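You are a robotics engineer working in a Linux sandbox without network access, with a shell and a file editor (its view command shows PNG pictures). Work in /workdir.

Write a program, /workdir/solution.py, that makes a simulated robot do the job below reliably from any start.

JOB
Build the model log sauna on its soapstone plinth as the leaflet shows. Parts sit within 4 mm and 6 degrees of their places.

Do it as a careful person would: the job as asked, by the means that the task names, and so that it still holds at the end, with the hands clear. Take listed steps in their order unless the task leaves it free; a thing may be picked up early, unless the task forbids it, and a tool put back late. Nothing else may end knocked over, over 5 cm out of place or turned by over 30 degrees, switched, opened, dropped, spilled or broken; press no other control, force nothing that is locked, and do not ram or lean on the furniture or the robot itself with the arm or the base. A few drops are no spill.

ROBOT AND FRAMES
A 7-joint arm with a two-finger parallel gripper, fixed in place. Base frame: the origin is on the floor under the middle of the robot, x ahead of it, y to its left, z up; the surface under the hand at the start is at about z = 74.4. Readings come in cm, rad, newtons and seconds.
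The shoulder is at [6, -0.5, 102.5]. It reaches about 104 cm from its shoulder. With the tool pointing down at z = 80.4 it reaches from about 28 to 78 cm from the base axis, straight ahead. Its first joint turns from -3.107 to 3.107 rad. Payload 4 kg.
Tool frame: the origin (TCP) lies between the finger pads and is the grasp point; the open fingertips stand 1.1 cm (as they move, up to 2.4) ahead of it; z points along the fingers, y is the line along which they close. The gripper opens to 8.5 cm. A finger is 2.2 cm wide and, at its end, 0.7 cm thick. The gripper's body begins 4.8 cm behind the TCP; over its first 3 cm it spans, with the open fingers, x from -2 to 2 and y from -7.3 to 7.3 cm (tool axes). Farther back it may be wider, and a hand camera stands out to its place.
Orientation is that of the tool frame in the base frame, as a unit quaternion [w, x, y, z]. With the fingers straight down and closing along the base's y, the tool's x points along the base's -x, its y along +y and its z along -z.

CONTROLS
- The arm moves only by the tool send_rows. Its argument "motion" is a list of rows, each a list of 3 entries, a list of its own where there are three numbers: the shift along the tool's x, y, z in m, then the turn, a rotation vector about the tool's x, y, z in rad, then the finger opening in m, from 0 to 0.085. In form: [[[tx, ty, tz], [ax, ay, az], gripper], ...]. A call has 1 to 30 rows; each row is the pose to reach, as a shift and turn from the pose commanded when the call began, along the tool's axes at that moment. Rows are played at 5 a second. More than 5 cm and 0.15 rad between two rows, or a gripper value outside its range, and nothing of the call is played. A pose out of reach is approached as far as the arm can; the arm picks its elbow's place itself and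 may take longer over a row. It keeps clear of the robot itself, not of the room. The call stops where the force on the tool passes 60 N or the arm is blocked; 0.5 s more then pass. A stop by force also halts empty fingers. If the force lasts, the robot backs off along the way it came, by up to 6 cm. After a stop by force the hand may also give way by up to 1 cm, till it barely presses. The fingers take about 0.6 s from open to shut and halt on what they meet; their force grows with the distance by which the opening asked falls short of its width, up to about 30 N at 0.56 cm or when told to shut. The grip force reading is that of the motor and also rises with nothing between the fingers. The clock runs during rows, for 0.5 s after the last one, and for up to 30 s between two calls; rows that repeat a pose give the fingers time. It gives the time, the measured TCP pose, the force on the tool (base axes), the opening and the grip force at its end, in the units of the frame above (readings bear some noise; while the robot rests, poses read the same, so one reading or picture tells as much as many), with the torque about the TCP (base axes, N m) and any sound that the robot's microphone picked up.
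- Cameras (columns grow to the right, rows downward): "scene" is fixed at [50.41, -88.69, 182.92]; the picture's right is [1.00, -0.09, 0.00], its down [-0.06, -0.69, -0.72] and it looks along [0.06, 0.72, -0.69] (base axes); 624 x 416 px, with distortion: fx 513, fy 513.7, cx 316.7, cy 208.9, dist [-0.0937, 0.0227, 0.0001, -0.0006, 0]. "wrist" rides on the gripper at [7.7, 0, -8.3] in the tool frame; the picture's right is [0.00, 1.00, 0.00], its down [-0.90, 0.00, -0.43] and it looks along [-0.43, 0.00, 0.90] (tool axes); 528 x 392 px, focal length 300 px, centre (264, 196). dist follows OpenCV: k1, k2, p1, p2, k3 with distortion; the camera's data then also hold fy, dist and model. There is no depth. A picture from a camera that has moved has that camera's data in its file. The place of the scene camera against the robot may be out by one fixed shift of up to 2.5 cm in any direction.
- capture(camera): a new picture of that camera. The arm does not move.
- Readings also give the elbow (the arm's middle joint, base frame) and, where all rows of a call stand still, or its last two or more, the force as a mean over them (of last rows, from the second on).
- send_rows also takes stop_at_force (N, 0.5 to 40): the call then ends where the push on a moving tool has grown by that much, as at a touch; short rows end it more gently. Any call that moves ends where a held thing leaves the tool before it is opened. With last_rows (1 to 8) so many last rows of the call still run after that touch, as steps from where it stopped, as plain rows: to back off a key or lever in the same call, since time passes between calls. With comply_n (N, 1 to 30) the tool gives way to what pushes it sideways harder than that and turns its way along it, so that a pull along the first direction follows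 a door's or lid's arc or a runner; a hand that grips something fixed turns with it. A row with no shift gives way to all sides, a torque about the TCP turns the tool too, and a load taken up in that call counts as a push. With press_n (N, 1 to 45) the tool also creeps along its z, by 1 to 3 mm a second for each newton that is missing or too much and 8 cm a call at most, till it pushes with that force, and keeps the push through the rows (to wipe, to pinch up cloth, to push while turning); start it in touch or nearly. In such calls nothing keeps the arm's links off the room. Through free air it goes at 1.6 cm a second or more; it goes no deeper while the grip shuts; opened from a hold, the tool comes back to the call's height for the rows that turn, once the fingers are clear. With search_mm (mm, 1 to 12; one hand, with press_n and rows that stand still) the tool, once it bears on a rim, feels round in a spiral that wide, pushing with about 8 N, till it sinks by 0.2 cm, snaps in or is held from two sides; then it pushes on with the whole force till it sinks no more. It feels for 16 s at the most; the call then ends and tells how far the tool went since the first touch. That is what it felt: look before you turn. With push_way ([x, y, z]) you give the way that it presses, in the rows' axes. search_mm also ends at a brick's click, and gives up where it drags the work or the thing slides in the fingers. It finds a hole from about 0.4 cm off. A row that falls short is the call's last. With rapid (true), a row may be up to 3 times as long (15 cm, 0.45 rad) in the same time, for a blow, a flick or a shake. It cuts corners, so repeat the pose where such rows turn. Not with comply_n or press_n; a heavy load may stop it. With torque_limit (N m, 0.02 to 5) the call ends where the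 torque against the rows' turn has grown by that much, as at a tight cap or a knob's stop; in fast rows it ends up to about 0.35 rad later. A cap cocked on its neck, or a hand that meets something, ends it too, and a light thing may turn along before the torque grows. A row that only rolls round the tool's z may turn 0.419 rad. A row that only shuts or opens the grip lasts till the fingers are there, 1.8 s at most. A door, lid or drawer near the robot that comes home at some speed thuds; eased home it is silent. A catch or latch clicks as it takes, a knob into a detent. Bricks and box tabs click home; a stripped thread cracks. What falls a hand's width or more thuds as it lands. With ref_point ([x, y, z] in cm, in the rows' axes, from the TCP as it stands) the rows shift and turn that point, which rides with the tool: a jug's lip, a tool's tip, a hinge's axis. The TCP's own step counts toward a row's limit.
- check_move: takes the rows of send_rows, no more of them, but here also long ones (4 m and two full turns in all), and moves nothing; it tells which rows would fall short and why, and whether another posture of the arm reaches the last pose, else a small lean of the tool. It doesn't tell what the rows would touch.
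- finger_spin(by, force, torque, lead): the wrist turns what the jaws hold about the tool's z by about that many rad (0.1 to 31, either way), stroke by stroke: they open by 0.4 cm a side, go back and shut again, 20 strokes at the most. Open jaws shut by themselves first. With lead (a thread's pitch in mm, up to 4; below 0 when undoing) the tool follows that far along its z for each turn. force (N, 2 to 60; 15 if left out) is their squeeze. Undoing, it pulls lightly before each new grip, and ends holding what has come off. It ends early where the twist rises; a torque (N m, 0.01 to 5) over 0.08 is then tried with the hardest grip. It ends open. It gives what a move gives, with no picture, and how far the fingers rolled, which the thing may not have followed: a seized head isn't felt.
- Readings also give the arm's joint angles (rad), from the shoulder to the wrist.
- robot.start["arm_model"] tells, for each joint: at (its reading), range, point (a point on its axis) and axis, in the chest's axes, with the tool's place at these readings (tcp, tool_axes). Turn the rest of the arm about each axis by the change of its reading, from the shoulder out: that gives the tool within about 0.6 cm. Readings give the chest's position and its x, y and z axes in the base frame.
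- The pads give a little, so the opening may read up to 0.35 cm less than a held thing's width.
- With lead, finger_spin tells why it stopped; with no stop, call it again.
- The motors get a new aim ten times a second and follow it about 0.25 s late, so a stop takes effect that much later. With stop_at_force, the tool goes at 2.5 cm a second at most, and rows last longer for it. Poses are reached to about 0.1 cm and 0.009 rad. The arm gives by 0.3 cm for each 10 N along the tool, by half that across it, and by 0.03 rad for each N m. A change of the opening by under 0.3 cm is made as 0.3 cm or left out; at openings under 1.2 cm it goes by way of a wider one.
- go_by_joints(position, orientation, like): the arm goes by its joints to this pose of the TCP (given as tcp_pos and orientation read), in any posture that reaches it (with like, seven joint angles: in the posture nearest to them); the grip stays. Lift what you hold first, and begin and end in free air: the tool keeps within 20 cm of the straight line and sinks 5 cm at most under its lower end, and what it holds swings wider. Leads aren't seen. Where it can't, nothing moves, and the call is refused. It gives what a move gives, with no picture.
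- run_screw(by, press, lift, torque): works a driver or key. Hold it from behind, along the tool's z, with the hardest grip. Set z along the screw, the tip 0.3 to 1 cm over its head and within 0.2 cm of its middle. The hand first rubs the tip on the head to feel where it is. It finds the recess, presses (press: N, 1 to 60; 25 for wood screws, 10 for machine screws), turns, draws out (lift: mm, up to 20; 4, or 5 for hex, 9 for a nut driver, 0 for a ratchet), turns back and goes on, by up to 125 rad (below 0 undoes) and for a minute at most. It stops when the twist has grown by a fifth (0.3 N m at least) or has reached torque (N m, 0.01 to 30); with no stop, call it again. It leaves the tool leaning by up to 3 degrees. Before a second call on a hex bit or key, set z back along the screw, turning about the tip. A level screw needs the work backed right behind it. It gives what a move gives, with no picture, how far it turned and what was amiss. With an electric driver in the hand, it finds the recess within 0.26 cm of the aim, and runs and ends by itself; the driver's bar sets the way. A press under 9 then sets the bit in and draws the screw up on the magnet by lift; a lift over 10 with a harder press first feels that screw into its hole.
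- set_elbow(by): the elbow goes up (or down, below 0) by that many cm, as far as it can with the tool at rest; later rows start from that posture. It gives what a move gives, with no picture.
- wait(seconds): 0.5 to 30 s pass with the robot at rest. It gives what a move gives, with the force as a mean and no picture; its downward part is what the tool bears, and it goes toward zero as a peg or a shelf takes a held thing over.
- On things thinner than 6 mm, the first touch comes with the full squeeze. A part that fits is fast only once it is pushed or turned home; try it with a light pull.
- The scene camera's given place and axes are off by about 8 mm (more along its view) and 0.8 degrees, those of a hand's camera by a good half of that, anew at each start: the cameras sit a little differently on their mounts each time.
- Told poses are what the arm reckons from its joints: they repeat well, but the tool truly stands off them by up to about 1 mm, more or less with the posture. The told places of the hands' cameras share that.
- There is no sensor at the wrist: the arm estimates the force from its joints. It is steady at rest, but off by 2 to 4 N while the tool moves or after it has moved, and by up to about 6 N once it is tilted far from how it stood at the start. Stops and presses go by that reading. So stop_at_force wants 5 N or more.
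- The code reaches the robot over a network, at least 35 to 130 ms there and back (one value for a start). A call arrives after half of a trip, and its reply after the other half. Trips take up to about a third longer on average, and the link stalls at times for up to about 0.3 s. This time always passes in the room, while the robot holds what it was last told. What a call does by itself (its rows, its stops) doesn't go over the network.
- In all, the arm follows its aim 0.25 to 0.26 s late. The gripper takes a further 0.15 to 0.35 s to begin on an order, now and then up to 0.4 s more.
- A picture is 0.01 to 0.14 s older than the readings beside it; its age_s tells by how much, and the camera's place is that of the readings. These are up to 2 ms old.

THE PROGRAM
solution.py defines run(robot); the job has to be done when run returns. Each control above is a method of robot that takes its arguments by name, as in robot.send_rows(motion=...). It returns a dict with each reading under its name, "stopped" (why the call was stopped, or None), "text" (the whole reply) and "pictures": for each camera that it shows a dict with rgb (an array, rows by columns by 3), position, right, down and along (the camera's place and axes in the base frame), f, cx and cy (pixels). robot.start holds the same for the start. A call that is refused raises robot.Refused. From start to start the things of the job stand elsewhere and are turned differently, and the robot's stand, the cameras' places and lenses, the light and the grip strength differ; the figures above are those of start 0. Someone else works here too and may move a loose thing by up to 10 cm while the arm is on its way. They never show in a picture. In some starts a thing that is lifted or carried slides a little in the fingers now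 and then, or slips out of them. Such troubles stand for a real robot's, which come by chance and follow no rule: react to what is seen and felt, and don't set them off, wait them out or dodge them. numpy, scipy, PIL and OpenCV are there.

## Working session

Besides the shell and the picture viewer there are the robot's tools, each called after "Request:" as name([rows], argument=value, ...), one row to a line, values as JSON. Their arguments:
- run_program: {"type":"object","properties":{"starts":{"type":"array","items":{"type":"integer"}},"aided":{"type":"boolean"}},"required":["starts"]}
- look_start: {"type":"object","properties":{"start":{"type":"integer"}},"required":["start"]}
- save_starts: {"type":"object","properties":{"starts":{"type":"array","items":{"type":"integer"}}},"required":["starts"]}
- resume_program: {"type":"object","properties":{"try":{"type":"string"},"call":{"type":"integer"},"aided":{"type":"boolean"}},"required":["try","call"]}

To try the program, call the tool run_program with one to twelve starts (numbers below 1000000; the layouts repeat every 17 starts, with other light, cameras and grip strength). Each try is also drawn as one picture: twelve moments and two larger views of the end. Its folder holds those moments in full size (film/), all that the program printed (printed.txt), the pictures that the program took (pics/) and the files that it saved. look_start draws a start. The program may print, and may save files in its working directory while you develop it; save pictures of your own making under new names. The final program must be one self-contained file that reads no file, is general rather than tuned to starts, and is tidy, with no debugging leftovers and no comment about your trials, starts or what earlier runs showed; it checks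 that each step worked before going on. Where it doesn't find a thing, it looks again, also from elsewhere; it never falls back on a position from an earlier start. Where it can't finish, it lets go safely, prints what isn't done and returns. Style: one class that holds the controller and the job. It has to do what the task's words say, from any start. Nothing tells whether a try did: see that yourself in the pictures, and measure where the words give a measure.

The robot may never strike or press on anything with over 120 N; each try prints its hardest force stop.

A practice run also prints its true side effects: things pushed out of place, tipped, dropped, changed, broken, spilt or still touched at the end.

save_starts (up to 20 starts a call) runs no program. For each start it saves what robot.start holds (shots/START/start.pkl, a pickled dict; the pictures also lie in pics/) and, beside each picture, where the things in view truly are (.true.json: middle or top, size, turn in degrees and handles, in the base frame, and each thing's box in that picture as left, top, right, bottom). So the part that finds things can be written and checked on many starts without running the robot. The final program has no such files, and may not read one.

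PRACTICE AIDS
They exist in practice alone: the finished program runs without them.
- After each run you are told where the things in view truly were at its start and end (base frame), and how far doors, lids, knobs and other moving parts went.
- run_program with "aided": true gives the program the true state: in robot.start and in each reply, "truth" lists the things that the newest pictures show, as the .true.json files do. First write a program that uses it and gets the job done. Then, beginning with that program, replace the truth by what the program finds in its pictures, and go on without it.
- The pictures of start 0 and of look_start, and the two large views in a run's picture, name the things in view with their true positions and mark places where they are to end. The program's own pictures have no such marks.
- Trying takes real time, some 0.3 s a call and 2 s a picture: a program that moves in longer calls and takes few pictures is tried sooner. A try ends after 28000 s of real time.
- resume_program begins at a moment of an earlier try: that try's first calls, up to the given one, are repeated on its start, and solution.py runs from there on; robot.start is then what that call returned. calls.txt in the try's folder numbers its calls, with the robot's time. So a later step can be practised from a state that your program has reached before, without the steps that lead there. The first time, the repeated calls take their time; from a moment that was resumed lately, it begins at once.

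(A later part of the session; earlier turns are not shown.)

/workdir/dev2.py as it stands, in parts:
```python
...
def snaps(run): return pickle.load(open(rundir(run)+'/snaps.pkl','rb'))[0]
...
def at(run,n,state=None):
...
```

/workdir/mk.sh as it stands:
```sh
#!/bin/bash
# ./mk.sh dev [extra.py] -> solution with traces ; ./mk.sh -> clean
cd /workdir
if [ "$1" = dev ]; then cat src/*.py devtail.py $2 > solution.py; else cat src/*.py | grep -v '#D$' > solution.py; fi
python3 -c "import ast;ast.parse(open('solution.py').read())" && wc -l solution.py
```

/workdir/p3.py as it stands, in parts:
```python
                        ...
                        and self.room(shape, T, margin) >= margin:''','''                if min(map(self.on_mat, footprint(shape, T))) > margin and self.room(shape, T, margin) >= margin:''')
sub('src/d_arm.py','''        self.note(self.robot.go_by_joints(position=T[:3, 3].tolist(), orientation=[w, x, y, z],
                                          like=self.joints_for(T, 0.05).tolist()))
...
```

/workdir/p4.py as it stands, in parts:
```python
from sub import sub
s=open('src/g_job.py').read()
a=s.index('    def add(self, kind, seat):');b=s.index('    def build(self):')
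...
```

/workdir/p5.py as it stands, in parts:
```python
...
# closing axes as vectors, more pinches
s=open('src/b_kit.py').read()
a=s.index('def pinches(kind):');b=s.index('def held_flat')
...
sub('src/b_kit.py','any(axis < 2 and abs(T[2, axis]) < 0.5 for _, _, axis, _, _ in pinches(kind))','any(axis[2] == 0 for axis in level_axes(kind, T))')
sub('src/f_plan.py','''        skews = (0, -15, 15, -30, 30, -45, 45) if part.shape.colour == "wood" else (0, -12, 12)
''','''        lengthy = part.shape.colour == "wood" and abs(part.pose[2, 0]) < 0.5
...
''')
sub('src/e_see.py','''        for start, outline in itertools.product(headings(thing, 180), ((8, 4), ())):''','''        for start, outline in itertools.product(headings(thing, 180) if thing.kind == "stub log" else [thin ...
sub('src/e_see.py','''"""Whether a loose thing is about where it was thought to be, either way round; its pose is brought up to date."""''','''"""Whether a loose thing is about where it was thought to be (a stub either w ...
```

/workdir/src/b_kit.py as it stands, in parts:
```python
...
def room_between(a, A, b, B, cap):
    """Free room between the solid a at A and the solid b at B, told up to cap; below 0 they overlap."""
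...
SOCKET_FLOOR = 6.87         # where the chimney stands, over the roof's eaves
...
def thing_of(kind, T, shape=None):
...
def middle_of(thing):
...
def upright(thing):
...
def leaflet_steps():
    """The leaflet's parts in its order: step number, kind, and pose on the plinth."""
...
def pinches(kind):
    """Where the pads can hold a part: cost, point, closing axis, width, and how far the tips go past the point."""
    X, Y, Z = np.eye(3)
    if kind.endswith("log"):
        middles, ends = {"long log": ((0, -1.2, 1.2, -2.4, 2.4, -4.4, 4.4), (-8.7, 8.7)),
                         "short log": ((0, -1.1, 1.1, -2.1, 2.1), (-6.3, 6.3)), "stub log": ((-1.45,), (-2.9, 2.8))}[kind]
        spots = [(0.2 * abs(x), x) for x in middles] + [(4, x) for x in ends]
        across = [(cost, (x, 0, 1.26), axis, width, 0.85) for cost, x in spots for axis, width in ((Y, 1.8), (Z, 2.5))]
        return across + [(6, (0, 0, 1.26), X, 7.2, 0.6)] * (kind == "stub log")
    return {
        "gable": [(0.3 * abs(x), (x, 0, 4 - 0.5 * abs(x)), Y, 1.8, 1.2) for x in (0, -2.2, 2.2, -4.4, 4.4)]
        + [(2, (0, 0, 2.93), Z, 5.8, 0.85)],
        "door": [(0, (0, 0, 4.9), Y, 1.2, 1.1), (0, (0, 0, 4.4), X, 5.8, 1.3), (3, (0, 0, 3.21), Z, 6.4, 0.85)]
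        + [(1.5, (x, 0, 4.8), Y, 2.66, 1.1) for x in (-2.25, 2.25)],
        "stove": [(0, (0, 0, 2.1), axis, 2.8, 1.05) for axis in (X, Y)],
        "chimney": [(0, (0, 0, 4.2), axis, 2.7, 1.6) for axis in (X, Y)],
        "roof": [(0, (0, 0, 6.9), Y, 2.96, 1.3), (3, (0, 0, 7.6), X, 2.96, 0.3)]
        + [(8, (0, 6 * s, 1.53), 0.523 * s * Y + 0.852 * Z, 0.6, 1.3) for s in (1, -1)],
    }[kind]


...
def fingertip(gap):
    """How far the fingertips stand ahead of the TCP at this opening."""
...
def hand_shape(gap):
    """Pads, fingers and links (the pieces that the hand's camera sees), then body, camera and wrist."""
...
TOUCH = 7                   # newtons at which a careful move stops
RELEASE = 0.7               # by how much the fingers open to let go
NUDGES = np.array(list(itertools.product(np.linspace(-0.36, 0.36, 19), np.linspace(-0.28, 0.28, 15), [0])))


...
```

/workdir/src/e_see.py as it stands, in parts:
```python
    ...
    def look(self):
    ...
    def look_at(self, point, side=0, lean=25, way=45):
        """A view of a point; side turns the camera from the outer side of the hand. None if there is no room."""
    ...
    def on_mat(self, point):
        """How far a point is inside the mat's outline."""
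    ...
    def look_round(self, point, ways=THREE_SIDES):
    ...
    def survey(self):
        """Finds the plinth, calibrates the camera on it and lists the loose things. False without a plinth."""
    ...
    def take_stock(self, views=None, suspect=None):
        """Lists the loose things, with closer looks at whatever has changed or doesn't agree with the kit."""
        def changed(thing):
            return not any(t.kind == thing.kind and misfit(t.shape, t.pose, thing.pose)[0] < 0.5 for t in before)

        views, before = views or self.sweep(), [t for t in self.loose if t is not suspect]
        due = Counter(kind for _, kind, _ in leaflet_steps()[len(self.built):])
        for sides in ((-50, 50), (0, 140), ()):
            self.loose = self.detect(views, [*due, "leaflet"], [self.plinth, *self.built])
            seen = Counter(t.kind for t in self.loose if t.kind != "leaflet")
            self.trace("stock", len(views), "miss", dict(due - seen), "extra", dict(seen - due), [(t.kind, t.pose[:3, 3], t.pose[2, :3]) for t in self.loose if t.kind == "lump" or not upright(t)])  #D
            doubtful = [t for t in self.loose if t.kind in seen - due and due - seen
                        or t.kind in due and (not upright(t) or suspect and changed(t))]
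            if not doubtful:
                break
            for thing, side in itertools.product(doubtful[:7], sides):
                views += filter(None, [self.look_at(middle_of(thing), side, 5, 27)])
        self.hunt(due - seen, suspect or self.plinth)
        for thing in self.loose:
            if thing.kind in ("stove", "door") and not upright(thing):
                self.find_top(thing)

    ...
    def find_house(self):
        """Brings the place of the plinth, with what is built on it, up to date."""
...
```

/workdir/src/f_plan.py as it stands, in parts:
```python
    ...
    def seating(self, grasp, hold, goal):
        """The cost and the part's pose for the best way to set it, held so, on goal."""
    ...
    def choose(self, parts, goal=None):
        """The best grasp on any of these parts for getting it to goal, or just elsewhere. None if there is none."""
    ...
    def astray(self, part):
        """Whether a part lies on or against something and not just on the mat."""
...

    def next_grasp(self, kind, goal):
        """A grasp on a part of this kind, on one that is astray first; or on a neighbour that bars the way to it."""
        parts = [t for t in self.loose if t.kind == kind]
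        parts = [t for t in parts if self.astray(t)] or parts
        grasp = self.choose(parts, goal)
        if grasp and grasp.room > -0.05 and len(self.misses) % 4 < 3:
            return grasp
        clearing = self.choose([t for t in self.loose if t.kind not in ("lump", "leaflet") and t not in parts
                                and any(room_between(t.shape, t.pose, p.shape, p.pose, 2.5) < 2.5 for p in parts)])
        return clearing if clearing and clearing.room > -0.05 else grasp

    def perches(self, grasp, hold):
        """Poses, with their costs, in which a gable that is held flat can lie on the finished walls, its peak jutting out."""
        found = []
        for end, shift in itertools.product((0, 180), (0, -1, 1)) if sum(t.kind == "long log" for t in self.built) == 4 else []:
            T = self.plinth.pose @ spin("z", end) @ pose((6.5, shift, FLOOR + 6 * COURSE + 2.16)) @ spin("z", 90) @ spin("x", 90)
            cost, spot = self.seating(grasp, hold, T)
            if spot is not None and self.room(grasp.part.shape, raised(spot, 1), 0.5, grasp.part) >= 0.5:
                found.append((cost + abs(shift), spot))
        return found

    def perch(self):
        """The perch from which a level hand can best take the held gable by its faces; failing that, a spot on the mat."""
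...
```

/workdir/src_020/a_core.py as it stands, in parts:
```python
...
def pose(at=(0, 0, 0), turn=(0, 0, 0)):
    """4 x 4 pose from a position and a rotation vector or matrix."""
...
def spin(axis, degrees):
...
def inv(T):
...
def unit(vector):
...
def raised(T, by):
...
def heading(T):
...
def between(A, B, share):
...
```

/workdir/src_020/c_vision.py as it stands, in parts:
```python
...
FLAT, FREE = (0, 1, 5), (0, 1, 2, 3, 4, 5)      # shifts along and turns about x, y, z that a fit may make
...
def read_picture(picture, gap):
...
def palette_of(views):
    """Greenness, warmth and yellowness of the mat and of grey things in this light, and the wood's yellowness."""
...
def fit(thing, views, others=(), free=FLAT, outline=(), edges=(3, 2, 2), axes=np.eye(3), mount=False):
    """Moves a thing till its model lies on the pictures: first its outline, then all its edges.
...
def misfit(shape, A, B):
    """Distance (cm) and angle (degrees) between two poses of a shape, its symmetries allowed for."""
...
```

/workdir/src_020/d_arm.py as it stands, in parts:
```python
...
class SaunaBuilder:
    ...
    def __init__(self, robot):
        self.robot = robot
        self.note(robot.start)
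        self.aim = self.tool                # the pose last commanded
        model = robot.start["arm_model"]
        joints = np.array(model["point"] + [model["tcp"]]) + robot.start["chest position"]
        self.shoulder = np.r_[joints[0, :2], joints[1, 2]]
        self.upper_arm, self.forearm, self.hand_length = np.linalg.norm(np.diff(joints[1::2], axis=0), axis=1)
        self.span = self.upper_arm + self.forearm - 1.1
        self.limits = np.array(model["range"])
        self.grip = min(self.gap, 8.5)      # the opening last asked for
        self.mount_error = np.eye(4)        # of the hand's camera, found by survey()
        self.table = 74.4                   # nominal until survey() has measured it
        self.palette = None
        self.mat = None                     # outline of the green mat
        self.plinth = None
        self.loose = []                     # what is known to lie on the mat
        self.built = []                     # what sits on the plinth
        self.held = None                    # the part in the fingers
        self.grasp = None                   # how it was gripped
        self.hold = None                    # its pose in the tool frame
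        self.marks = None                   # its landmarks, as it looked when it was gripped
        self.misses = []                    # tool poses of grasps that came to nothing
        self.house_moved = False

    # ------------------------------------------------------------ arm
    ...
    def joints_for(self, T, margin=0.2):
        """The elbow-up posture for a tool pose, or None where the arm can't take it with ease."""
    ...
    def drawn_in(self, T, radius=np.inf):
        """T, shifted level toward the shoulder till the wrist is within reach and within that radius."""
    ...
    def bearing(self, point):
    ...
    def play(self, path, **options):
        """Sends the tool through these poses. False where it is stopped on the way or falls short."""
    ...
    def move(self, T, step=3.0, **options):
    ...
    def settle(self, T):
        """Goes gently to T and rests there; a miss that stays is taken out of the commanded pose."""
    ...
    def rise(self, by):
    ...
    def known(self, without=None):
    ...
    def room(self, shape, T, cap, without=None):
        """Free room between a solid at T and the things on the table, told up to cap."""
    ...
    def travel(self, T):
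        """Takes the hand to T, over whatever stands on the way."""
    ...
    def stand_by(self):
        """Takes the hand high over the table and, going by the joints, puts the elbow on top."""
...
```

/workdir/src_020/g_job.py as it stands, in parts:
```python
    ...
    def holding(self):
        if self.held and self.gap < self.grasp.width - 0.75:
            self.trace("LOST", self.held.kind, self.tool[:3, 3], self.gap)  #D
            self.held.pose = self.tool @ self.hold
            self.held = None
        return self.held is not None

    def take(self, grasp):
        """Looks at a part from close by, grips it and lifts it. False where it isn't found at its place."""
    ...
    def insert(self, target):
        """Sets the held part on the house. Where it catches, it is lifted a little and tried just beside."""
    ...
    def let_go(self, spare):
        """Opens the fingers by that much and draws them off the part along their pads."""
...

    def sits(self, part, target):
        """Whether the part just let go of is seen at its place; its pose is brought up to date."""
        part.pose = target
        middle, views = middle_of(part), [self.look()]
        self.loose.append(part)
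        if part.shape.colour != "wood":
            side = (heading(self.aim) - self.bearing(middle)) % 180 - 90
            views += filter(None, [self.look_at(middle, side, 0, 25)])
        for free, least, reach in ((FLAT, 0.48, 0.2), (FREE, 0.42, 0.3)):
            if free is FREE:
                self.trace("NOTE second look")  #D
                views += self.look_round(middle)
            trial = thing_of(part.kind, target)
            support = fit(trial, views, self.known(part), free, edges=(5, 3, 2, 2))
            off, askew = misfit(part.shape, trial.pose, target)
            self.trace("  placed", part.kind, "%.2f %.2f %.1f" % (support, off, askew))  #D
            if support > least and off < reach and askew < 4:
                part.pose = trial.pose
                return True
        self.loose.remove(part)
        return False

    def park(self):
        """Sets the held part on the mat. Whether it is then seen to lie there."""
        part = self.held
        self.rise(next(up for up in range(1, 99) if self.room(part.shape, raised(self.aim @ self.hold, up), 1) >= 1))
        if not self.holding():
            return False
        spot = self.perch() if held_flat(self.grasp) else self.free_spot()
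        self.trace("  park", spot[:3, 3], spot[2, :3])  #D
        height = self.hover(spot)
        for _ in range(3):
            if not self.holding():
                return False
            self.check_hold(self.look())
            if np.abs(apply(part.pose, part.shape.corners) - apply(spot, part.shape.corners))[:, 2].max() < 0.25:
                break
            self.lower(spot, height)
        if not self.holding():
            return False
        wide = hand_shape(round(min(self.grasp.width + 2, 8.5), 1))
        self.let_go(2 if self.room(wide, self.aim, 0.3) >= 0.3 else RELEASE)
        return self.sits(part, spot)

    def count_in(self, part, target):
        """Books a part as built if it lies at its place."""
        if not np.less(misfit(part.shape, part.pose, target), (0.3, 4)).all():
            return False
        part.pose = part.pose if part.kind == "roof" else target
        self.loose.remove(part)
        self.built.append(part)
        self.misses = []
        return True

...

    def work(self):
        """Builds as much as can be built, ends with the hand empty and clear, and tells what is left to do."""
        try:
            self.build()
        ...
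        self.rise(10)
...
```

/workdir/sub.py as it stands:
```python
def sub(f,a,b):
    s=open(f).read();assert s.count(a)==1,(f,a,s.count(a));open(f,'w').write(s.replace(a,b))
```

```bash
cd /workdir && cat > p6.py <<'E'
from sub import sub
sub('src/b_kit.py','[(6, (0, 0, 1.26), X, 7.2, 0.6)]','[(3, (0, 0, 1.26), X, 7.2, 0.6)]')
sub('src/b_kit.py','[(8, (0, 6 * s, 1.53)','[(4, (0, 6 * s, 1.53)')
sub('src/b_kit.py','''RELEASE = 0.7               # by how much the fingers open to let go
''','''RELEASE = 0.7               # by how much the fingers open to let go
FIST = 1.2                  # the opening at which they push a part along
''')
sub('src/g_job.py','self.gap < self.grasp.width - 0.75:','self.gap < max(self.grasp.width - 0.75, self.grasp.width / 2):')
sub('src/d_arm.py','''        self.built = []                     # what sits on the plinth
''','''        self.built = []                     # what sits on the plinth
        self.todo = leaflet_steps()         # what is still to come there
''')
sub('src/d_arm.py','''        self.misses = []                    # tool poses of grasps that came to nothing
        self.house_moved = False
''','''        self.misses = []                    # tool poses of the goes that came to nothing
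        self.house_moved = False
        self.shaken = False                 # whether a part may have fallen on the house
''')
sub('src/e_see.py','leaflet_steps()[len(self.built):])','self.todo)')

s=open('src/f_plan.py').read()
a=s.index('    def next_grasp(self');b=s.index('    def perches(')
s=s[:a]+'''    def neighbours(self, parts):
        return [t for t in self.loose if t.kind not in ("lump", "leaflet") and t not in parts
                and any(room_between(t.shape, t.pose, p.shape, p.pose, 2.5) < 2.5 for p in parts)]

    def push_path(self, parts):
        """Tool poses along which the shut fingers push one of these parts toward more room. None if there is no way."""
        best, most, hand = None, -np.inf, hand_shape(FIST)
        for part, angle in itertools.product(parts, range(0, 360, 15)):
            middle, about = middle_of(part), spin("z", heading(part.pose) + angle)
            way = about[:3, 0]
            rooms = [self.room(part.shape, raised(pose(far * way) @ part.pose, 0.15), 4, part) for far in range(1, 9)]
            gain = rooms[-1] + way @ unit(middle - self.plinth.pose[:3, 3])
            if min(rooms) < -0.15 or self.on_mat(middle + 8 * way) < 8 or gain <= most:
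                continue
            for roll in range(0, 360, 90):
                T = pose(middle + (0, 0, fingertip(FIST) - 0.4)) @ about @ spin("z", roll) @ spin("x", 180)
                back = next((far for far in np.arange(20, 0, -0.25)
                             if room_between(hand, pose(-far * way) @ T, part.shape, part.pose, 0.7) < 0.7), 0)
                path = [pose((far - back) * way) @ T for far in range(9)]
                if all(self.joints_for(P) is not None and self.room(hand, P, 0.3, part) >= 0.3 for P in path):
                    best, most = path, gain
                    break
        return best

'''+s[b:]
open('src/f_plan.py','w').write(s)

s=open('src/g_job.py').read()
a=s.index('    def sits(self');b=s.index('    def park(')
s=s[:a]+'''    def is_there(self, part):
        """Whether a part is seen where it is thought to be; its pose is brought up to date."""
        middle, views = middle_of(part), [self.look()]
        if part.shape.colour != "wood":
            side = (heading(self.aim) - self.bearing(middle)) % 180 - 90
            views += filter(None, [self.look_at(middle, side, 0, 25)])
        for free, least, reach in ((FLAT, 0.48, 0.2), (FREE, 0.42, 0.3)):
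            if free is FREE:
                self.trace("NOTE second look")  #D
                views += self.look_round(middle)
            trial = thing_of(part.kind, part.pose)
            support = fit(trial, views, self.known(part), free, edges=(5, 3, 2, 2))
            off, askew = misfit(part.shape, trial.pose, part.pose)
            self.trace("  placed", part.kind, "%.2f %.2f %.1f" % (support, off, askew))  #D
            if support > least and off < reach and askew < 4:
                part.pose = trial.pose
                return True
        return False

    def sits(self, part, target):
        """Whether the part just let go of is seen at target; if so, it is listed among the loose things again."""
        part.pose = target
        self.loose.append(part)
        if not self.is_there(part):
            self.loose.remove(part)
        return part in self.loose

'''+s[b:]
a=s.index('    def count_in(');b=s.index('    def work(')
s=s[:a]+'''    def push(self, path):
        self.trace("NOTE push", path[0][:3, 3], path[-1][:3, 3])  #D
        self.grip = FIST
        self.misses.append(path[0])
        if self.travel(self.drawn_in(raised(path[0], 4))) and self.settle(path[0]):
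            self.play(path, stop_at_force=TOUCH)
            self.move(between(self.aim, path[0], 0.15))
        self.rise(8)
        self.shaken = True
        self.take_stock()

    # ------------------------------------------------------------ the job

    def count_in(self, part, target):
        """Books a part as built if it lies at its place."""
        if not np.less(misfit(part.shape, part.pose, target), (0.3, 4)).all():
            return False
        part.pose = part.pose if part.kind == "roof" else target
        part.step = self.todo.pop(0)
        self.loose.remove(part)
        self.built.append(part)
        self.misses = []
        return True

    def check_house(self):
        """Looks whether the topmost parts are still at their places; those that aren't are due again."""
        topmost = [t for t in self.built[:-4:-1] if self.room(t.shape, raised(t.pose, 0.6), 0, t) > -0.2]
        strays = [t for t in topmost if not self.is_there(t)]
        self.trace("NOTE audit", len(topmost), [t.kind for t in strays])  #D
        self.shaken = False
        for part in strays:
            self.built.remove(part)
            self.todo.insert(0, part.step)
        if strays:
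            self.take_stock()

    def put(self, kind, target):
        """Sets the part just taken on target or, where it isn't held right for that, on the mat."""
        grasp, part, self.house_moved = self.grasp, self.grasp.part, False
        square = part.kind == kind and grasp.cost < 2 and upright(part) and not self.shaken
        goal = self.seating(grasp, self.hold, target)[1] if square else None
        if goal is not None and self.holding() and self.insert(goal):
            self.let_go(RELEASE)
            if self.sits(part, goal) and self.count_in(part, goal):
                return
        parked = self.holding() and self.park()
        if self.house_moved:
            self.trace("NOTE house moved")  #D
            self.find_house()
        if not parked:
            self.shaken |= np.linalg.norm((middle_of(part) - middle_of(self.plinth))[:2]) < 28
            self.take_stock(suspect=part)

    def advance(self):
        """One go at the part that is due: builds it in or, failing that, does what makes it easier to get."""
        self.trace("  q", np.array(self.reply["joint angles"]))  #D
        if abs(self.reply["joint angles"][2]) > 1.1:
            self.trace("NOTE posture")  #D
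            self.stand_by()
        strays = [t for t in self.loose if t.kind not in ("lump", "leaflet") and self.astray(t)]
        if self.shaken and not strays:
            return self.check_house()
        _, kind, seat = self.todo[0]
        target = self.built[-1].pose @ pose((0, 0, SOCKET_FLOOR)) if kind == "chimney" else self.plinth.pose @ seat
        parts = strays or [t for t in self.loose if t.kind == kind]
        if any(t.kind == kind and self.count_in(t, target) for t in parts):
            self.trace("NOTE found at its place")  #D
            return None
        grasp = self.choose(parts, target)
        if not (grasp and grasp.room > -0.05 and len(self.misses) % 3 < 2):
            clearing, path = self.choose(self.neighbours(parts)), self.push_path(parts)
            if clearing and clearing.room > -0.05:
                grasp = clearing
            elif path:
                return self.push(path)
        if not grasp:
            self.misses += [self.aim] * 3
            return self.take_stock()
        return self.take(grasp) and self.put(kind, target)

    def build(self):
        self.palette = palette_of([read_picture(self.robot.start["pictures"]["wrist"], self.gap)])
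        self.stand_by()
        if not any(self.survey() for _ in range(3)):
            print("The plinth wasn't found.")
            return
        # The far gable comes first, which leaves the near end free as a perch.
        outward = self.plinth.pose[:2, 0] @ (self.plinth.pose[:2, 3] - self.shoulder[:2])
        self.todo.sort(key=lambda step: (step[0], step[1] == "gable" and step[2][0, 3] * outward < 0))
        for _ in range(100):
            if self.todo and len(self.misses) < 15:
                self.advance()

'''+s[b:]
s=s.replace('leaflet_steps()[len(self.built):]','self.todo')
open('src/g_job.py','w').write(s)
E
python3 p6.py; cat >> t37.py <<'E'
for r,n,k in ((111,860,'roof'),(105,1545,'roof'),(114,130,'door'),(117,154,'stove'),(105,430,'stub log')):
    run='020_start%d'%r;n=[m for m in snaps(run) if m>=n][0];b,v=at(run,n);t0=time.time()
    parts=[t for t in b.loose if t.kind==k and not upright(t)];p=b.push_path(parts)
    print(r,k,middle_of(parts[0]),b.plinth.pose[:3,3],p and (p[0][:3,3],p[-1][:3,3]),'%.1fs'%(time.time()-t0))
E
python3 t37.py | grep -v "^choose"
```

```text
== 111 roof
== 113 roof
   w 0.6 room 0.60 -> [55.269 16.848 83.627] [1. 0. 0.] 0.4s
   w 2.96 room 0.60 -> [57.092 17.471 73.627] [0. 0. 1.] 0.3s
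== 105 roof
== 114 door
   w 6.4 room 0.11 -> [68.124 22.506 75.134] [ 0. -1.  0.] 3.2s
   w 5.8 room 0.60 -> [68.05  22.479 73.804] [0. 0. 1.] 0.2s
== 117 stove
   w 2.8 room -0.42 -> [60.87  18.786 74.67 ] [0. 0. 1.] 0.9s
== 105 stub log
   w 7.2 room 0.44 -> [27.569 46.309 74.941] [0. 1. 0.] 1.7s
   w 2.5 room 0.60 -> [25.964 45.849 74.941] [0. 1. 0.] 1.9s
   w 7.2 room 0.60 -> [25.958 45.834 76.561] [ 0.  0. -1.] 0.3s
== 118 stub log
   w 1.8 room 0.60 -> [20.928 47.709 73.404] [0. 0. 1.] 1.3s
111 roof [71.575 22.921 82.787] [50.922 33.11  74.56 ] (array([65.21 , 33.679, 84.812]), array([69.284, 26.794, 84.812])) 0.4s
105 roof [75.175  4.172 77.966] [50.191 34.112 74.077] (array([66.626, 14.621, 79.992]), array([71.692,  8.429, 79.992])) 0.1s
114 door [43.263 38.756 76.492] [46.473 36.382 73.804] None 0.3s
117 stove [48.631 31.58  77.42 ] [40.37  35.782 74.67 ] None 0.1s
105 stub log [38.201 31.175 74.941] [50.064 34.486 74.041] None 0.3s
```

```bash
cd /workdir && cat > p7.py <<'E'
from sub import sub
sub('src/f_plan.py','''            for roll in range(0, 360, 90):
                T = pose(middle + (0, 0, fingertip(FIST) - 0.4)) @ about @ spin("z", roll) @ spin("x", 180)
''','''            for aside, roll in itertools.product((0, -0.7, 0.7, -1.4, 1.4), range(0, 360, 90)):
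                T = pose(middle) @ about @ pose((0, aside, fingertip(FIST) - 0.3)) @ spin("z", roll) @ spin("x", 180)
''')
sub('src/f_plan.py','self.room(hand, P, 0.3, part) >= 0.3 for P','self.room(hand, P, 0.2, part) >= 0.2 for P')
sub('src/f_plan.py','itertools.product(parts, range(0, 360, 15))','itertools.product(parts, range(0, 360, 10))')
E
python3 p7.py; python3 t37.py | tail -5
```

```text
111 roof [71.575 22.921 82.787] [50.922 33.11  74.56 ] (array([62.193, 34.064, 84.912]), array([67.91 , 28.468, 84.912])) 1.2s
105 roof [75.175  4.172 77.966] [50.191 34.112 74.077] (array([65.224, 14.373, 80.092]), array([70.811,  8.646, 80.092])) 0.1s
114 door [43.263 38.756 76.492] [46.473 36.382 73.804] None 0.5s
117 stove [48.631 31.58  77.42 ] [40.37  35.782 74.67 ] None 0.6s
105 stub log [38.201 31.175 74.941] [50.064 34.486 74.041] (array([42.771, 26.854, 77.067]), array([36.383, 31.67 , 77.067])) 0.5s
```

```bash
cd /workdir && cat > t38.py <<'E'
from dev2 import *
b,v=at('020_start117',154);part=[t for t in b.loose if t.kind=='stove'][0];hand=hand_shape(FIST)
print(inv(b.plinth.pose)@pose(middle_of(part),part.pose[:3,:3]))
for angle in range(0,360,20):
    middle, about = middle_of(part), spin("z", heading(part.pose) + angle);way=about[:3,0]
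    rooms = [b.room(part.shape, raised(pose(far * way) @ part.pose, 0.15), 4, part) for far in range(1, 9)]
    o=[]
    for roll in (0,90):
        T = pose(middle) @ about @ pose((0, 0, fingertip(FIST) - 0.3)) @ spin("z", roll) @ spin("x", 180)
        back = next((far for far in np.arange(20, 0, -0.25) if room_between(hand, pose(-far * way) @ T, part.shape, part.pose, 0.7) < 0.7), 0)
        o.append(min(b.room(hand,pose((far - back) * way) @ T,.2,part) for far in range(9)))
    print(angle,(way@b.plinth.pose[:3,:3])[:2],'%.2f'%min(rooms),np.array(o))
E
python3 t38.py
```

```text
[[-0.114 -0.035 -0.993  9.09 ]
 [ 0.993  0.007 -0.115  1.81 ]
 [ 0.011 -0.999  0.034  2.75 ]
 [ 0.     0.     0.     1.   ]]
0 [-0.114  0.993] -1.12 [-0.19 -0.19]
20 [-0.447  0.894] -1.12 [-0.19 -0.19]
40 [-0.726  0.687] -1.13 [-0.19 -0.19]
60 [-0.918  0.398] -1.12 [-0.19 -0.19]
80 [-0.998  0.06 ] -0.47 [ 0.131 -0.07 ]
100 [-0.958 -0.285] -0.49 [ 0.027 -0.07 ]
120 [-0.803 -0.596] -0.78 [0.002 0.042]
140 [-0.551 -0.835] -1.14 [-0.19 -0.19]
160 [-0.232 -0.973] -1.14 [-0.19 -0.19]
180 [ 0.114 -0.993] -1.10 [-0.19 -0.19]
200 [ 0.447 -0.894] 0.11 [-0.19 -0.19]
220 [ 0.726 -0.687] 0.12 [-0.19 -0.19]
240 [ 0.918 -0.398] -0.55 [-0.19 -0.19]
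260 [ 0.998 -0.06 ] -1.01 [-0.07  0.2 ]
280 [0.958 0.285] -1.02 [-0.07  0.2 ]
300 [0.803 0.596] -1.01 [0.002 0.1  ]
320 [0.551 0.835] -0.87 [-0.19 -0.19]
340 [0.232 0.973] -1.11 [-0.19 -0.19]
```

```bash
cd /workdir && cat > p8.py <<'E'
from sub import sub
sub('src/f_plan.py','''        best, most, hand = None, -np.inf, hand_shape(FIST)
''','''        best, most, hand = None, -np.inf, hand_shape(FIST)
        fixed = [self.plinth, *self.built] + [t for t in self.loose if t.kind == "leaflet"]
''')
sub('src/f_plan.py','''            rooms = [self.room(part.shape, raised(pose(far * way) @ part.pose, 0.15), 4, part) for far in range(1, 9)]
            gain = rooms[-1] + way @ unit(middle - self.plinth.pose[:3, 3])
            if min(rooms) < -0.15 or self.on_mat(middle + 8 * way) < 8 or gain <= most:
                continue
''','''            swept = [raised(pose(far * way) @ part.pose, 0.15) for far in range(1, 9)]
            gain = self.room(part.shape, swept[-1], 4, part) + way @ unit(middle - self.plinth.pose[:3, 3])
            if gain <= most or self.on_mat(middle + 8 * way) < 8 \\
                    or any(room_between(part.shape, T, t.shape, t.pose, 0) < -0.15 for T in swept for t in fixed):
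                continue
''')
E
python3 p8.py; python3 t37.py | tail -5; ./mk.sh dev expD.py
```

```text
111 roof [71.575 22.921 82.787] [50.922 33.11  74.56 ] (array([62.193, 34.064, 84.912]), array([67.91 , 28.468, 84.912])) 1.0s
105 roof [75.175  4.172 77.966] [50.191 34.112 74.077] (array([65.224, 14.373, 80.092]), array([70.811,  8.646, 80.092])) 0.1s
114 door [43.263 38.756 76.492] [46.473 36.382 73.804] None 0.3s
117 stove [48.631 31.58  77.42 ] [40.37  35.782 74.67 ] (array([45.362, 33.456, 79.546]), array([50.325, 27.182, 79.546])) 0.8s
105 stub log [38.201 31.175 74.941] [50.064 34.486 74.041] (array([42.771, 26.854, 77.067]), array([36.383, 31.67 , 77.067])) 0.2s
1722 solution.py
```

Request:
run_program(starts=[105,110,111,113,114,117,118], aided=true)

```text
start 105: the program ran to its end; ended at 2646 s after 1232 calls; force stops 0; side effects: none; picture: runs/021_start105/film.png
truly, at the start (base frame, cm): soapstone plinth middle [49.8, 34.3, 75.3], turned -42.0 degrees; short log middle [11.0, 49.9, 75.3], turned -53.0 degrees; short log middle [24.9, 35.5, 75.3], turned -16.0 degrees; short log middle [12.7, 56.5, 75.3], turned -42.0 degrees; short log middle [26.6, 43.3, 75.3], turned -47.0 degrees; short log middle [14.3, 60.4, 75.3], turned -45.0 degrees; short log middle [39.6, 50.3, 75.3], turned -4.0 degrees; long log middle [22.7, 60.2, 75.3], turned -37.0 degrees; long log middle [26.0, 63.4, 75.3], turned -43.0 degrees; long log middle [33.7, 80.1, 75.3], turned -34.0 degrees; long log middle [35.6, 66.3, 75.3], turned -42.0 degrees; stub log middle [51.0, 53.6, 75.3], turned -13.0 degrees; stub log middle [36.8, 28.9, 75.3], turned -51.0 degrees; stub log middle [26.2, 68.4, 75.3], turned -39.0 degrees; stub log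 middle [65.0, 42.5, 75.3], turned -86.0 degrees; log gable middle [71.1, -1.2, 76.9], turned -18.0 degrees
truly, at the end (base frame, cm): soapstone plinth middle [49.8, 34.3, 75.3], turned -42.0 degrees; short log middle [55.0, 29.9, 76.7], turned -133.0 degrees; short log middle [55.0, 30.0, 79.3], turned -132.0 degrees; short log middle [54.9, 30.0, 81.8], turned 48.0 degrees; short log middle [45.0, 39.1, 79.3], turned 47.0 degrees; short log middle [44.8, 39.1, 81.8], turned -132.0 degrees; short log middle [45.0, 39.1, 76.7], turned 47.0 degrees; long log middle [53.0, 37.8, 80.5], turned 138.0 degrees; long log middle [52.8, 37.9, 83.1], turned 138.0 degrees; long log middle [46.8, 31.3, 83.1], turned -42.0 degrees; long log middle [53.1, 37.8, 78.0], turned 138.0 degrees; stub log middle [51.3, 27.2, 78.0], turned -43.0 degrees; stub log middle [51.3, 27.3, 80.5], turned -42.0 degrees; stub log middle [42.6, 35.1, 78.0], turned 138.0 degrees; log gable middle [54.8, 30.0, 86.1], turned 48.0 degrees; red model door middle [46.9, 31.1, 78.6], turned 138.0 degrees
The sauna is built.
built 20 calls 1232 real 2344 cpu 324 lost 5

start 110: the program ran to its end; ended at 2082 s after 977 calls; force stops 0; side effects: none; picture: runs/021_start110/film.png
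truly, at the start (base frame, cm): soapstone plinth middle [55.6, 14.5, 75.3], turned -53.0 degrees; short log middle [19.4, 38.2, 75.2], turned -53.0 degrees; short log middle [36.1, 18.6, 75.2], turned 122.0 degrees; short log middle [19.5, 45.6, 75.2], turned 135.0 degrees; short log middle [38.2, 26.2, 75.2], turned 130.0 degrees; short log middle [28.0, 42.9, 75.2], turned -49.0 degrees; short log middle [63.5, 39.8, 75.2], turned -46.0 degrees; long log middle [35.4, 40.2, 75.2], turned -54.0 degrees; long log middle [31.3, 55.7, 75.2], turned -59.0 degrees; long log middle [41.7, 50.7, 75.2], turned -53.0 degrees; long log middle [46.8, 53.0, 75.2], turned -47.0 degrees; stub log middle [71.1, 25.9, 75.2], turned -30.0 degrees; stub log middle [66.9, 20.7, 75.2], turned 163.0 degrees; stub log middle [56.2, 38.4, 75.2], turned -17.0 degrees; stub log middle [52.2, 58.5, 75.2], turned 83.0 degrees; log gable middle [62.0, -7.7, 76.9], turned 151.0 degrees
truly, at the end (base frame, cm): soapstone plinth middle [55.6, 14.5, 75.3], turned -53.0 degrees; short log middle [51.6, 20.1, 79.2], turned 37.0 degrees; short log middle [51.6, 20.2, 76.7], turned -143.0 degrees; short log middle [51.7, 20.1, 81.8], turned -143.0 degrees; long log middle [52.2, 11.9, 83.1], turned 127.0 degrees; long log middle [59.4, 17.3, 83.1], turned 127.0 degrees; long log middle [59.4, 17.4, 80.5], turned -53.0 degrees; long log middle [59.4, 17.4, 77.9], turned 127.0 degrees; stub log middle [48.6, 16.7, 80.5], turned 127.0 degrees; stub log middle [48.6, 16.7, 77.9], turned 127.0 degrees; log gable middle [51.6, 20.1, 86.1], turned 37.0 degrees; dark model roof middle [55.7, 14.7, 88.0], turned 127.0 degrees; model chimney middle [55.7, 14.8, 93.3], turned -53.0 degrees
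The sauna is built.
built 20 calls 977 real 1813 cpu 212 lost 5

start 111: the program ran to its end; ended at 1859 s after 961 calls; force stops 0; side effects: none; picture: runs/021_start111/film.png
truly, at the start (base frame, cm): soapstone plinth middle [50.7, 33.0, 75.9], turned -48.0 degrees; short log middle [6.7, 56.8, 75.8], turned 152.0 degrees; short log middle [29.2, 35.0, 75.8], turned -44.0 degrees; short log middle [13.3, 59.6, 75.8], turned 143.0 degrees; short log middle [29.5, 40.7, 75.8], turned -46.0 degrees; short log middle [16.2, 44.0, 75.8], turned -47.0 degrees; short log middle [31.8, 44.2, 75.8], turned -48.0 degrees; long log middle [28.4, 57.1, 75.8], turned -44.0 degrees; long log middle [28.9, 62.8, 75.8], turned -50.0 degrees; long log middle [26.0, 74.8, 75.8], turned 125.0 degrees; long log middle [48.4, 69.5, 75.8], turned 115.0 degrees; stub log middle [48.1, 54.7, 75.8], turned 37.0 degrees; stub log middle [47.0, 17.2, 75.8], turned -174.0 degrees; stub log middle [54.0, 53.5, 75.8], turned 60.0 degrees; stub log middle [61.7, 45.6, 75.8], turned -97.0 degrees; log gable middle [68.6, 9.1, 77.5], turned 133.0 degrees
truly, at the end (base frame, cm): soapstone plinth middle [50.7, 33.0, 75.9], turned -48.0 degrees; short log middle [46.4, 38.2, 79.8], turned 42.0 degrees; short log middle [46.4, 38.2, 77.2], turned 42.0 degrees; short log middle [46.4, 38.2, 82.4], turned 42.0 degrees; long log middle [54.3, 36.1, 81.1], turned 132.0 degrees; long log middle [54.3, 36.2, 78.5], turned -48.0 degrees; long log middle [54.3, 36.1, 83.7], turned 132.0 degrees; long log middle [47.6, 30.1, 83.7], turned 132.0 degrees; stub log middle [43.6, 34.6, 81.1], turned 132.0 degrees; stub log middle [43.6, 34.5, 78.5], turned 132.0 degrees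; log gable middle [46.4, 38.3, 86.6], turned -139.0 degrees; dark model roof middle [50.9, 33.2, 88.6], turned -49.0 degrees; model chimney middle [50.9, 33.1, 93.8], turned 42.0 degrees
The sauna is built.
built 20 calls 961 real 1578 cpu 128 lost 5

start 113: the program ran to its end; ended at 1916 s after 987 calls; force stops 0; side effects: none; picture: runs/021_start113/film.png
truly, at the start (base frame, cm): soapstone plinth middle [35.0, 41.2, 74.9], turned 33.0 degrees; short log middle [-13.2, 55.2, 74.8], turned -51.0 degrees; short log middle [4.2, 42.7, 74.8], turned -40.0 degrees; short log middle [-4.5, 56.2, 74.8], turned -34.0 degrees; short log middle [8.4, 44.8, 74.8], turned -42.0 degrees; short log middle [-1.4, 60.1, 74.8], turned -47.0 degrees; short log middle [11.8, 47.0, 74.8], turned -40.0 degrees; long log middle [4.1, 62.2, 74.8], turned -46.0 degrees; long log middle [5.4, 68.5, 74.8], turned -39.0 degrees; long log middle [8.4, 72.7, 74.8], turned -42.0 degrees; long log middle [25.6, 77.1, 74.8], turned 67.0 degrees; stub log middle [25.2, 56.4, 74.8], turned -52.0 degrees; stub log middle [28.8, 62.7, 74.8], turned 175.0 degrees; stub log middle [20.0, 30.5, 74.8], turned -176.0 degrees; stub log middle [14.1, 79.0, 74.8], turned 10.0 degrees; log gable middle [31.2, 20.2, 76.5], turned -65.0 degrees
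truly, at the end (base frame, cm): soapstone plinth middle [35.0, 41.2, 74.9], turned 33.0 degrees; short log middle [29.1, 37.7, 76.2], turned -57.0 degrees; short log middle [40.5, 45.2, 78.8], turned 123.0 degrees; short log middle [29.1, 37.8, 78.8], turned 123.0 degrees; short log middle [40.4, 45.2, 81.4], turned 123.0 degrees; short log middle [40.6, 45.1, 76.2], turned 123.0 degrees; short log middle [29.1, 37.8, 81.4], turned -57.0 degrees; stub log middle [32.3, 34.5, 80.1], turned -147.0 degrees; stub log middle [32.3, 34.4, 77.5], turned -147.0 degrees; stub log middle [42.2, 40.9, 77.5], turned 33.0 degrees; stub log middle [42.2, 40.9, 80.1], turned 33.0 degrees; red model door middle [37.3, 37.6, 78.2], turned 33.0 degrees; dark model roof middle [34.7, 41.6, 87.6], turned -147.0 degrees; model chimney middle [34.8, 41.5, 92.8], turned 33.0 degrees; log sauna leaflet middle [53.9, 62.7, 86.8], turned -44.0 degrees
The sauna is built.
built 20 calls 987 real 1681 cpu 155 lost 5

start 114: the program ran to its end; ended at 1530 s after 742 calls; force stops 0; side effects: none; picture: runs/021_start114/film.png
truly, at the start (base frame, cm): soapstone plinth middle [46.4, 36.2, 75.1], turned -39.0 degrees; short log middle [5.6, 51.4, 75.0], turned -40.0 degrees; short log middle [22.2, 37.8, 75.0], turned -36.0 degrees; short log middle [10.9, 53.0, 75.0], turned -39.0 degrees; short log middle [37.1, 54.1, 75.0], turned -125.0 degrees; short log middle [10.5, 60.0, 75.0], turned -55.0 degrees; short log middle [41.7, 19.3, 75.0], turned -41.0 degrees; long log middle [20.0, 58.5, 75.0], turned -39.0 degrees; long log middle [23.9, 60.3, 75.0], turned -39.0 degrees; long log middle [25.8, 63.3, 75.0], turned -41.0 degrees; long log middle [35.5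, 79.8, 75.0], turned 52.0 degrees; stub log middle [29.1, 42.4, 75.0], turned -65.0 degrees; stub log middle [33.6, 29.8, 75.0], turned 16.0 degrees; stub log middle [49.9, 50.8, 75.0], turned 168.0 degrees; stub log middle [62.8, 42.4, 75.0], turned -150.0 degrees; log gable middle [75.8, 3.6, 76.7], turned 142.0 degrees
truly, at the end (base frame, cm): soapstone plinth middle [46.4, 36.2, 75.1], turned -39.0 degrees; short log middle [51.8, 32.1, 79.0], turned -129.0 degrees; short log middle [41.2, 40.7, 76.5], turned 51.0 degrees; short log middle [51.7, 32.1, 81.6], turned -129.0 degrees; short log middle [41.2, 40.7, 79.0], turned -129.0 degrees; short log middle [51.8, 32.1, 76.5], turned -129.0 degrees; long log middle [49.4, 39.8, 80.3], turned -39.0 degrees; long log middle [43.7, 32.9, 82.9], turned -39.0 degrees; long log middle [49.4, 39.9, 82.9], turned -39.0 degrees; long log middle [49.4, 39.9, 77.7], turned -39.0 degrees; stub log middle [48.3, 29.2, 77.7], turned -39.0 degrees; stub log middle [48.2, 29.2, 80.3], turned -40.0 degrees; stub log middle [39.1, 36.7, 77.7], turned 141.0 degrees; log gable middle [51.8, 32.1, 85.9], turned -129.0 degrees; red model door middle [43.7, 33.0, 78.4], turned 140.0 degrees; dark model roof middle [46.6, 36.4, 87.8], turned 141.0 degrees
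The sauna is built.
built 20 calls 742 real 1412 cpu 216 lost 5

start 117: the program ran to its end; ended at 3682 s after 1522 calls; force stops 0; side effects: none; picture: runs/021_start117/film.png
truly, at the start (base frame, cm): soapstone plinth middle [40.2, 35.6, 75.9], turned -38.0 degrees; short log middle [-3.7, 63.0, 75.8], turned -134.0 degrees; short log middle [16.5, 35.1, 75.8], turned -45.0 degrees; short log middle [0.1, 51.1, 75.8], turned -51.0 degrees; short log middle [15.3, 43.6, 75.8], turned -46.0 degrees; short log middle [4.8, 57.5, 75.8], turned -27.0 degrees; short log middle [22.0, 44.6, 75.8], turned -36.0 degrees; long log middle [25.0, 76.8, 75.8], turned 145.0 degrees; long log middle [21.9, 54.4, 75.8], turned -52.0 degrees; long log middle [21.3, 62.8, 75.8], turned 137.0 degrees; long log middle [20.5, 71.4, 75.8], turned -33.0 degrees; stub log middle [35.3, 21.7, 75.8], turned -27.0 degrees; stub log middle [26.1, 27.5, 75.8], turned -26.0 degrees; stub log middle [50.7, 51.2, 75.8], turned 151.0 degrees; stub log middle [53.7, 30.3, 75.8], turned 53.0 degrees; log gable middle [50.0, 15.9, 77.5], turned 135.0 degrees
truly, at the end (base frame, cm): soapstone plinth middle [40.1, 35.5, 75.9], turned -38.0 degrees; short log middle [45.4, 31.3, 82.4], turned -129.0 degrees; short log middle [34.9, 39.9, 79.8], turned -128.0 degrees; short log middle [45.6, 31.5, 77.3], turned -128.0 degrees; short log middle [34.8, 39.9, 82.4], turned -129.0 degrees; short log middle [35.0, 39.9, 77.3], turned 52.0 degrees; short log middle [45.5, 31.4, 79.8], turned 51.0 degrees; long log middle [37.2, 32.1, 83.7], turned -39.0 degrees; long log middle [43.0, 39.2, 78.6], turned 142.0 degrees; long log middle [43.0, 39.1, 81.1], turned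 141.0 degrees; long log middle [42.9, 39.0, 83.7], turned -39.0 degrees; stub log middle [32.9, 35.8, 78.6], turned 142.0 degrees; stub log middle [42.1, 28.5, 78.6], turned -38.0 degrees; stub log middle [32.8, 35.8, 81.1], turned 141.0 degrees; stub log middle [42.0, 28.4, 81.1], turned -39.0 degrees; log gable middle [34.7, 39.9, 86.7], turned 51.0 degrees
Not done: gable (step 9), roof (step 10), chimney (step 11)
built 17 calls 1522 real 3099 cpu 596 lost 4

start 118: the program ran to its end; ended at 2218 s after 1033 calls; force stops 0; side effects: none; picture: runs/021_start118/film.png
truly, at the start (base frame, cm): soapstone plinth middle [55.3, 27.1, 74.7], turned -45.0 degrees; short log middle [18.0, 41.0, 74.6], turned 154.0 degrees; short log middle [31.1, 29.3, 74.6], turned -49.0 degrees; short log middle [17.0, 50.5, 74.6], turned -37.0 degrees; short log middle [32.8, 33.7, 74.6], turned -44.0 degrees; short log middle [24.0, 49.1, 74.6], turned -44.0 degrees; short log middle [36.3, 35.5, 74.6], turned -47.0 degrees; long log middle [31.1, 48.7, 74.6], turned -39.0 degrees; long log middle [30.6, 57.7, 74.6], turned -49.0 degrees; long log middle [35.8, 59.9, 74.6], turned -41.0 degrees; long log middle [39.6, 73.1, 74.6], turned -74.0 degrees; stub log middle [30.8, 23.7, 74.6], turned -47.0 degrees; stub log middle [45.0, 40.9, 74.6], turned -73.0 degrees; stub log middle [54.0, 65.7, 74.6], turned 177.0 degrees; stub log middle [49.6, 44.4, 74.6], turned 135.0 degrees; log gable middle [43.0, 19.0, 76.3], turned -42.0 degrees
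truly, at the end (base frame, cm): soapstone plinth middle [55.3, 27.1, 74.7], turned -45.0 degrees; short log middle [50.7, 32.2, 76.0], turned -135.0 degrees; short log middle [60.2, 22.4, 78.6], turned 44.0 degrees; short log middle [60.2, 22.4, 76.0], turned 45.0 degrees; short log middle [50.7, 32.1, 81.2], turned -135.0 degrees; short log middle [50.7, 32.1, 78.6], turned 45.0 degrees; long log middle [58.6, 30.4, 82.5], turned 134.0 degrees; long log middle [58.7, 30.4, 79.9], turned 134.0 degrees; long log middle [58.6, 30.4, 77.3], turned 134.0 degrees; long log middle [52.3, 24.1, 82.5], turned -46.0 degrees; stub log middle [48.1, 28.3, 79.9], turned 135.0 degrees; stub log middle [48.1, 28.4, 77.3], turned 135.0 degrees; log gable middle [50.7, 32.1, 85.4], turned -135.0 degrees; red model door middle [52.3, 24.1, 78.0], turned -46.0 degrees; dark model roof middle [55.4, 27.2, 87.4], turned -46.0 degrees; model chimney middle [55.5, 27.2, 92.6], turned 135.0 degrees
The sauna is built.
built 20 calls 1033 real 1895 cpu 227 lost 6
```

```bash
cd /workdir && ls && cat mk.sh && wc -l src/* && cat ev.sh tr.sh && ls runs | tail -20
```

```text
a_core_geofit.py
base.py
cal.pkl
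cols.pkl
det.pkl
dev.py
dev2.py
devtail.py
dims.json
ev.sh
exp1.py
expA.py
expB.py
expC.py
expD.py
fin.py
fin2.py
geofit.py
mk.sh
mont.py
o1.txt
o2.txt
p1.py
p2.py
p3.py
p4.py
p5.py
p6.py
p7.py
p8.py
pics
runs
shots
show.py
solution.py
src
src_020
start0
stray.py
sub.py
sv.py
t1.py
t10.py
t11.py
t12.py
t13.py
t14.py
t15.py
t16.py
t17.py
t18.py
t19.py
t2.py
t20.py
t21.py
t22.py
t23.py
t24.py
t25.py
t26.py
t27.py
t28.py
t29.py
t3.py
t30.py
t31.py
t32.py
t33.py
t34.py
t35.py
t36.py
t37.py
t38.py
t4.py
t5.py
t6.py
t7.py
t8.py
t9.py
t_col.py
tools.py
top.py
tr.sh
trk_104.pkl
trk_111.pkl
v
#!/bin/bash
# ./mk.sh dev [extra.py] -> solution with traces ; ./mk.sh -> clean
cd /workdir
if [ "$1" = dev ]; then cat src/*.py devtail.py $2 > solution.py; else cat src/*.py | grep -v '#D$' > solution.py; fi
python3 -c "import ast;ast.parse(open('solution.py').read())" && wc -l solution.py
  138 src/a_core.py
  228 src/b_kit.py
  394 src/c_vision.py
  190 src/d_arm.py
  283 src/e_see.py
  174 src/f_plan.py
  250 src/g_job.py
    4 src/z_run.py
 1661 total
#!/bin/bash
# ev.sh RUN start... : unusual lines only (env N, W, FROM)
r=$1; shift
for s in "$@"; do echo "== $s"; awk -v from=${FROM:-0} '$1+0<from && $1 ~ /^[0-9]/{next} /choose/{k=$3} !/stock/{if (st) print st; st=""} /stock/{st=k " " $0} /SLID/{print k, prev} /MOVED|LOST|park|down False|plinth\?|Error|NOTE/{print k, $0} /confirm/{x=($4=="log")?$5:$4; if (x<0.5) print k,$0} /placed/{x=($4=="log")?$5:$4; y=($4=="log")?$6:$5; if (x<0.5||y>0.2) print k,$0} / seat /{if ($3>0.25) print k,$0} {prev=$0} END{if (st) print st}' runs/${r}_start$s/trace.txt | sed 's/  */ /g; s/array//g; s/miss {} extra {} //; s/np.int64//g; s/[(),]//g' | cut -c1-${W:-110} | head -${N:-40}; done
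#!/bin/bash
# tr.sh RUN_startN from to [lines] [width]
awk -v f=$2 -v t=$3 '$1>=f && $1<=t' runs/$1/trace.txt | grep -v "  q \|house 0" | sed 's/  */ /g; s/array//g; s/miss {} extra {} //; s/[(),]//g; s/the force on the tool changed.*/force/' | head -${4:-40} | cut -c1-${5:-130}
019_start209
020_start103
020_start104
020_start105
020_start106
020_start110
020_start111
020_start113
020_start114
020_start117
020_start118
020_start125
020_start132
021_start105
021_start110
021_start111
021_start113
021_start114
021_start117
021_start118
```

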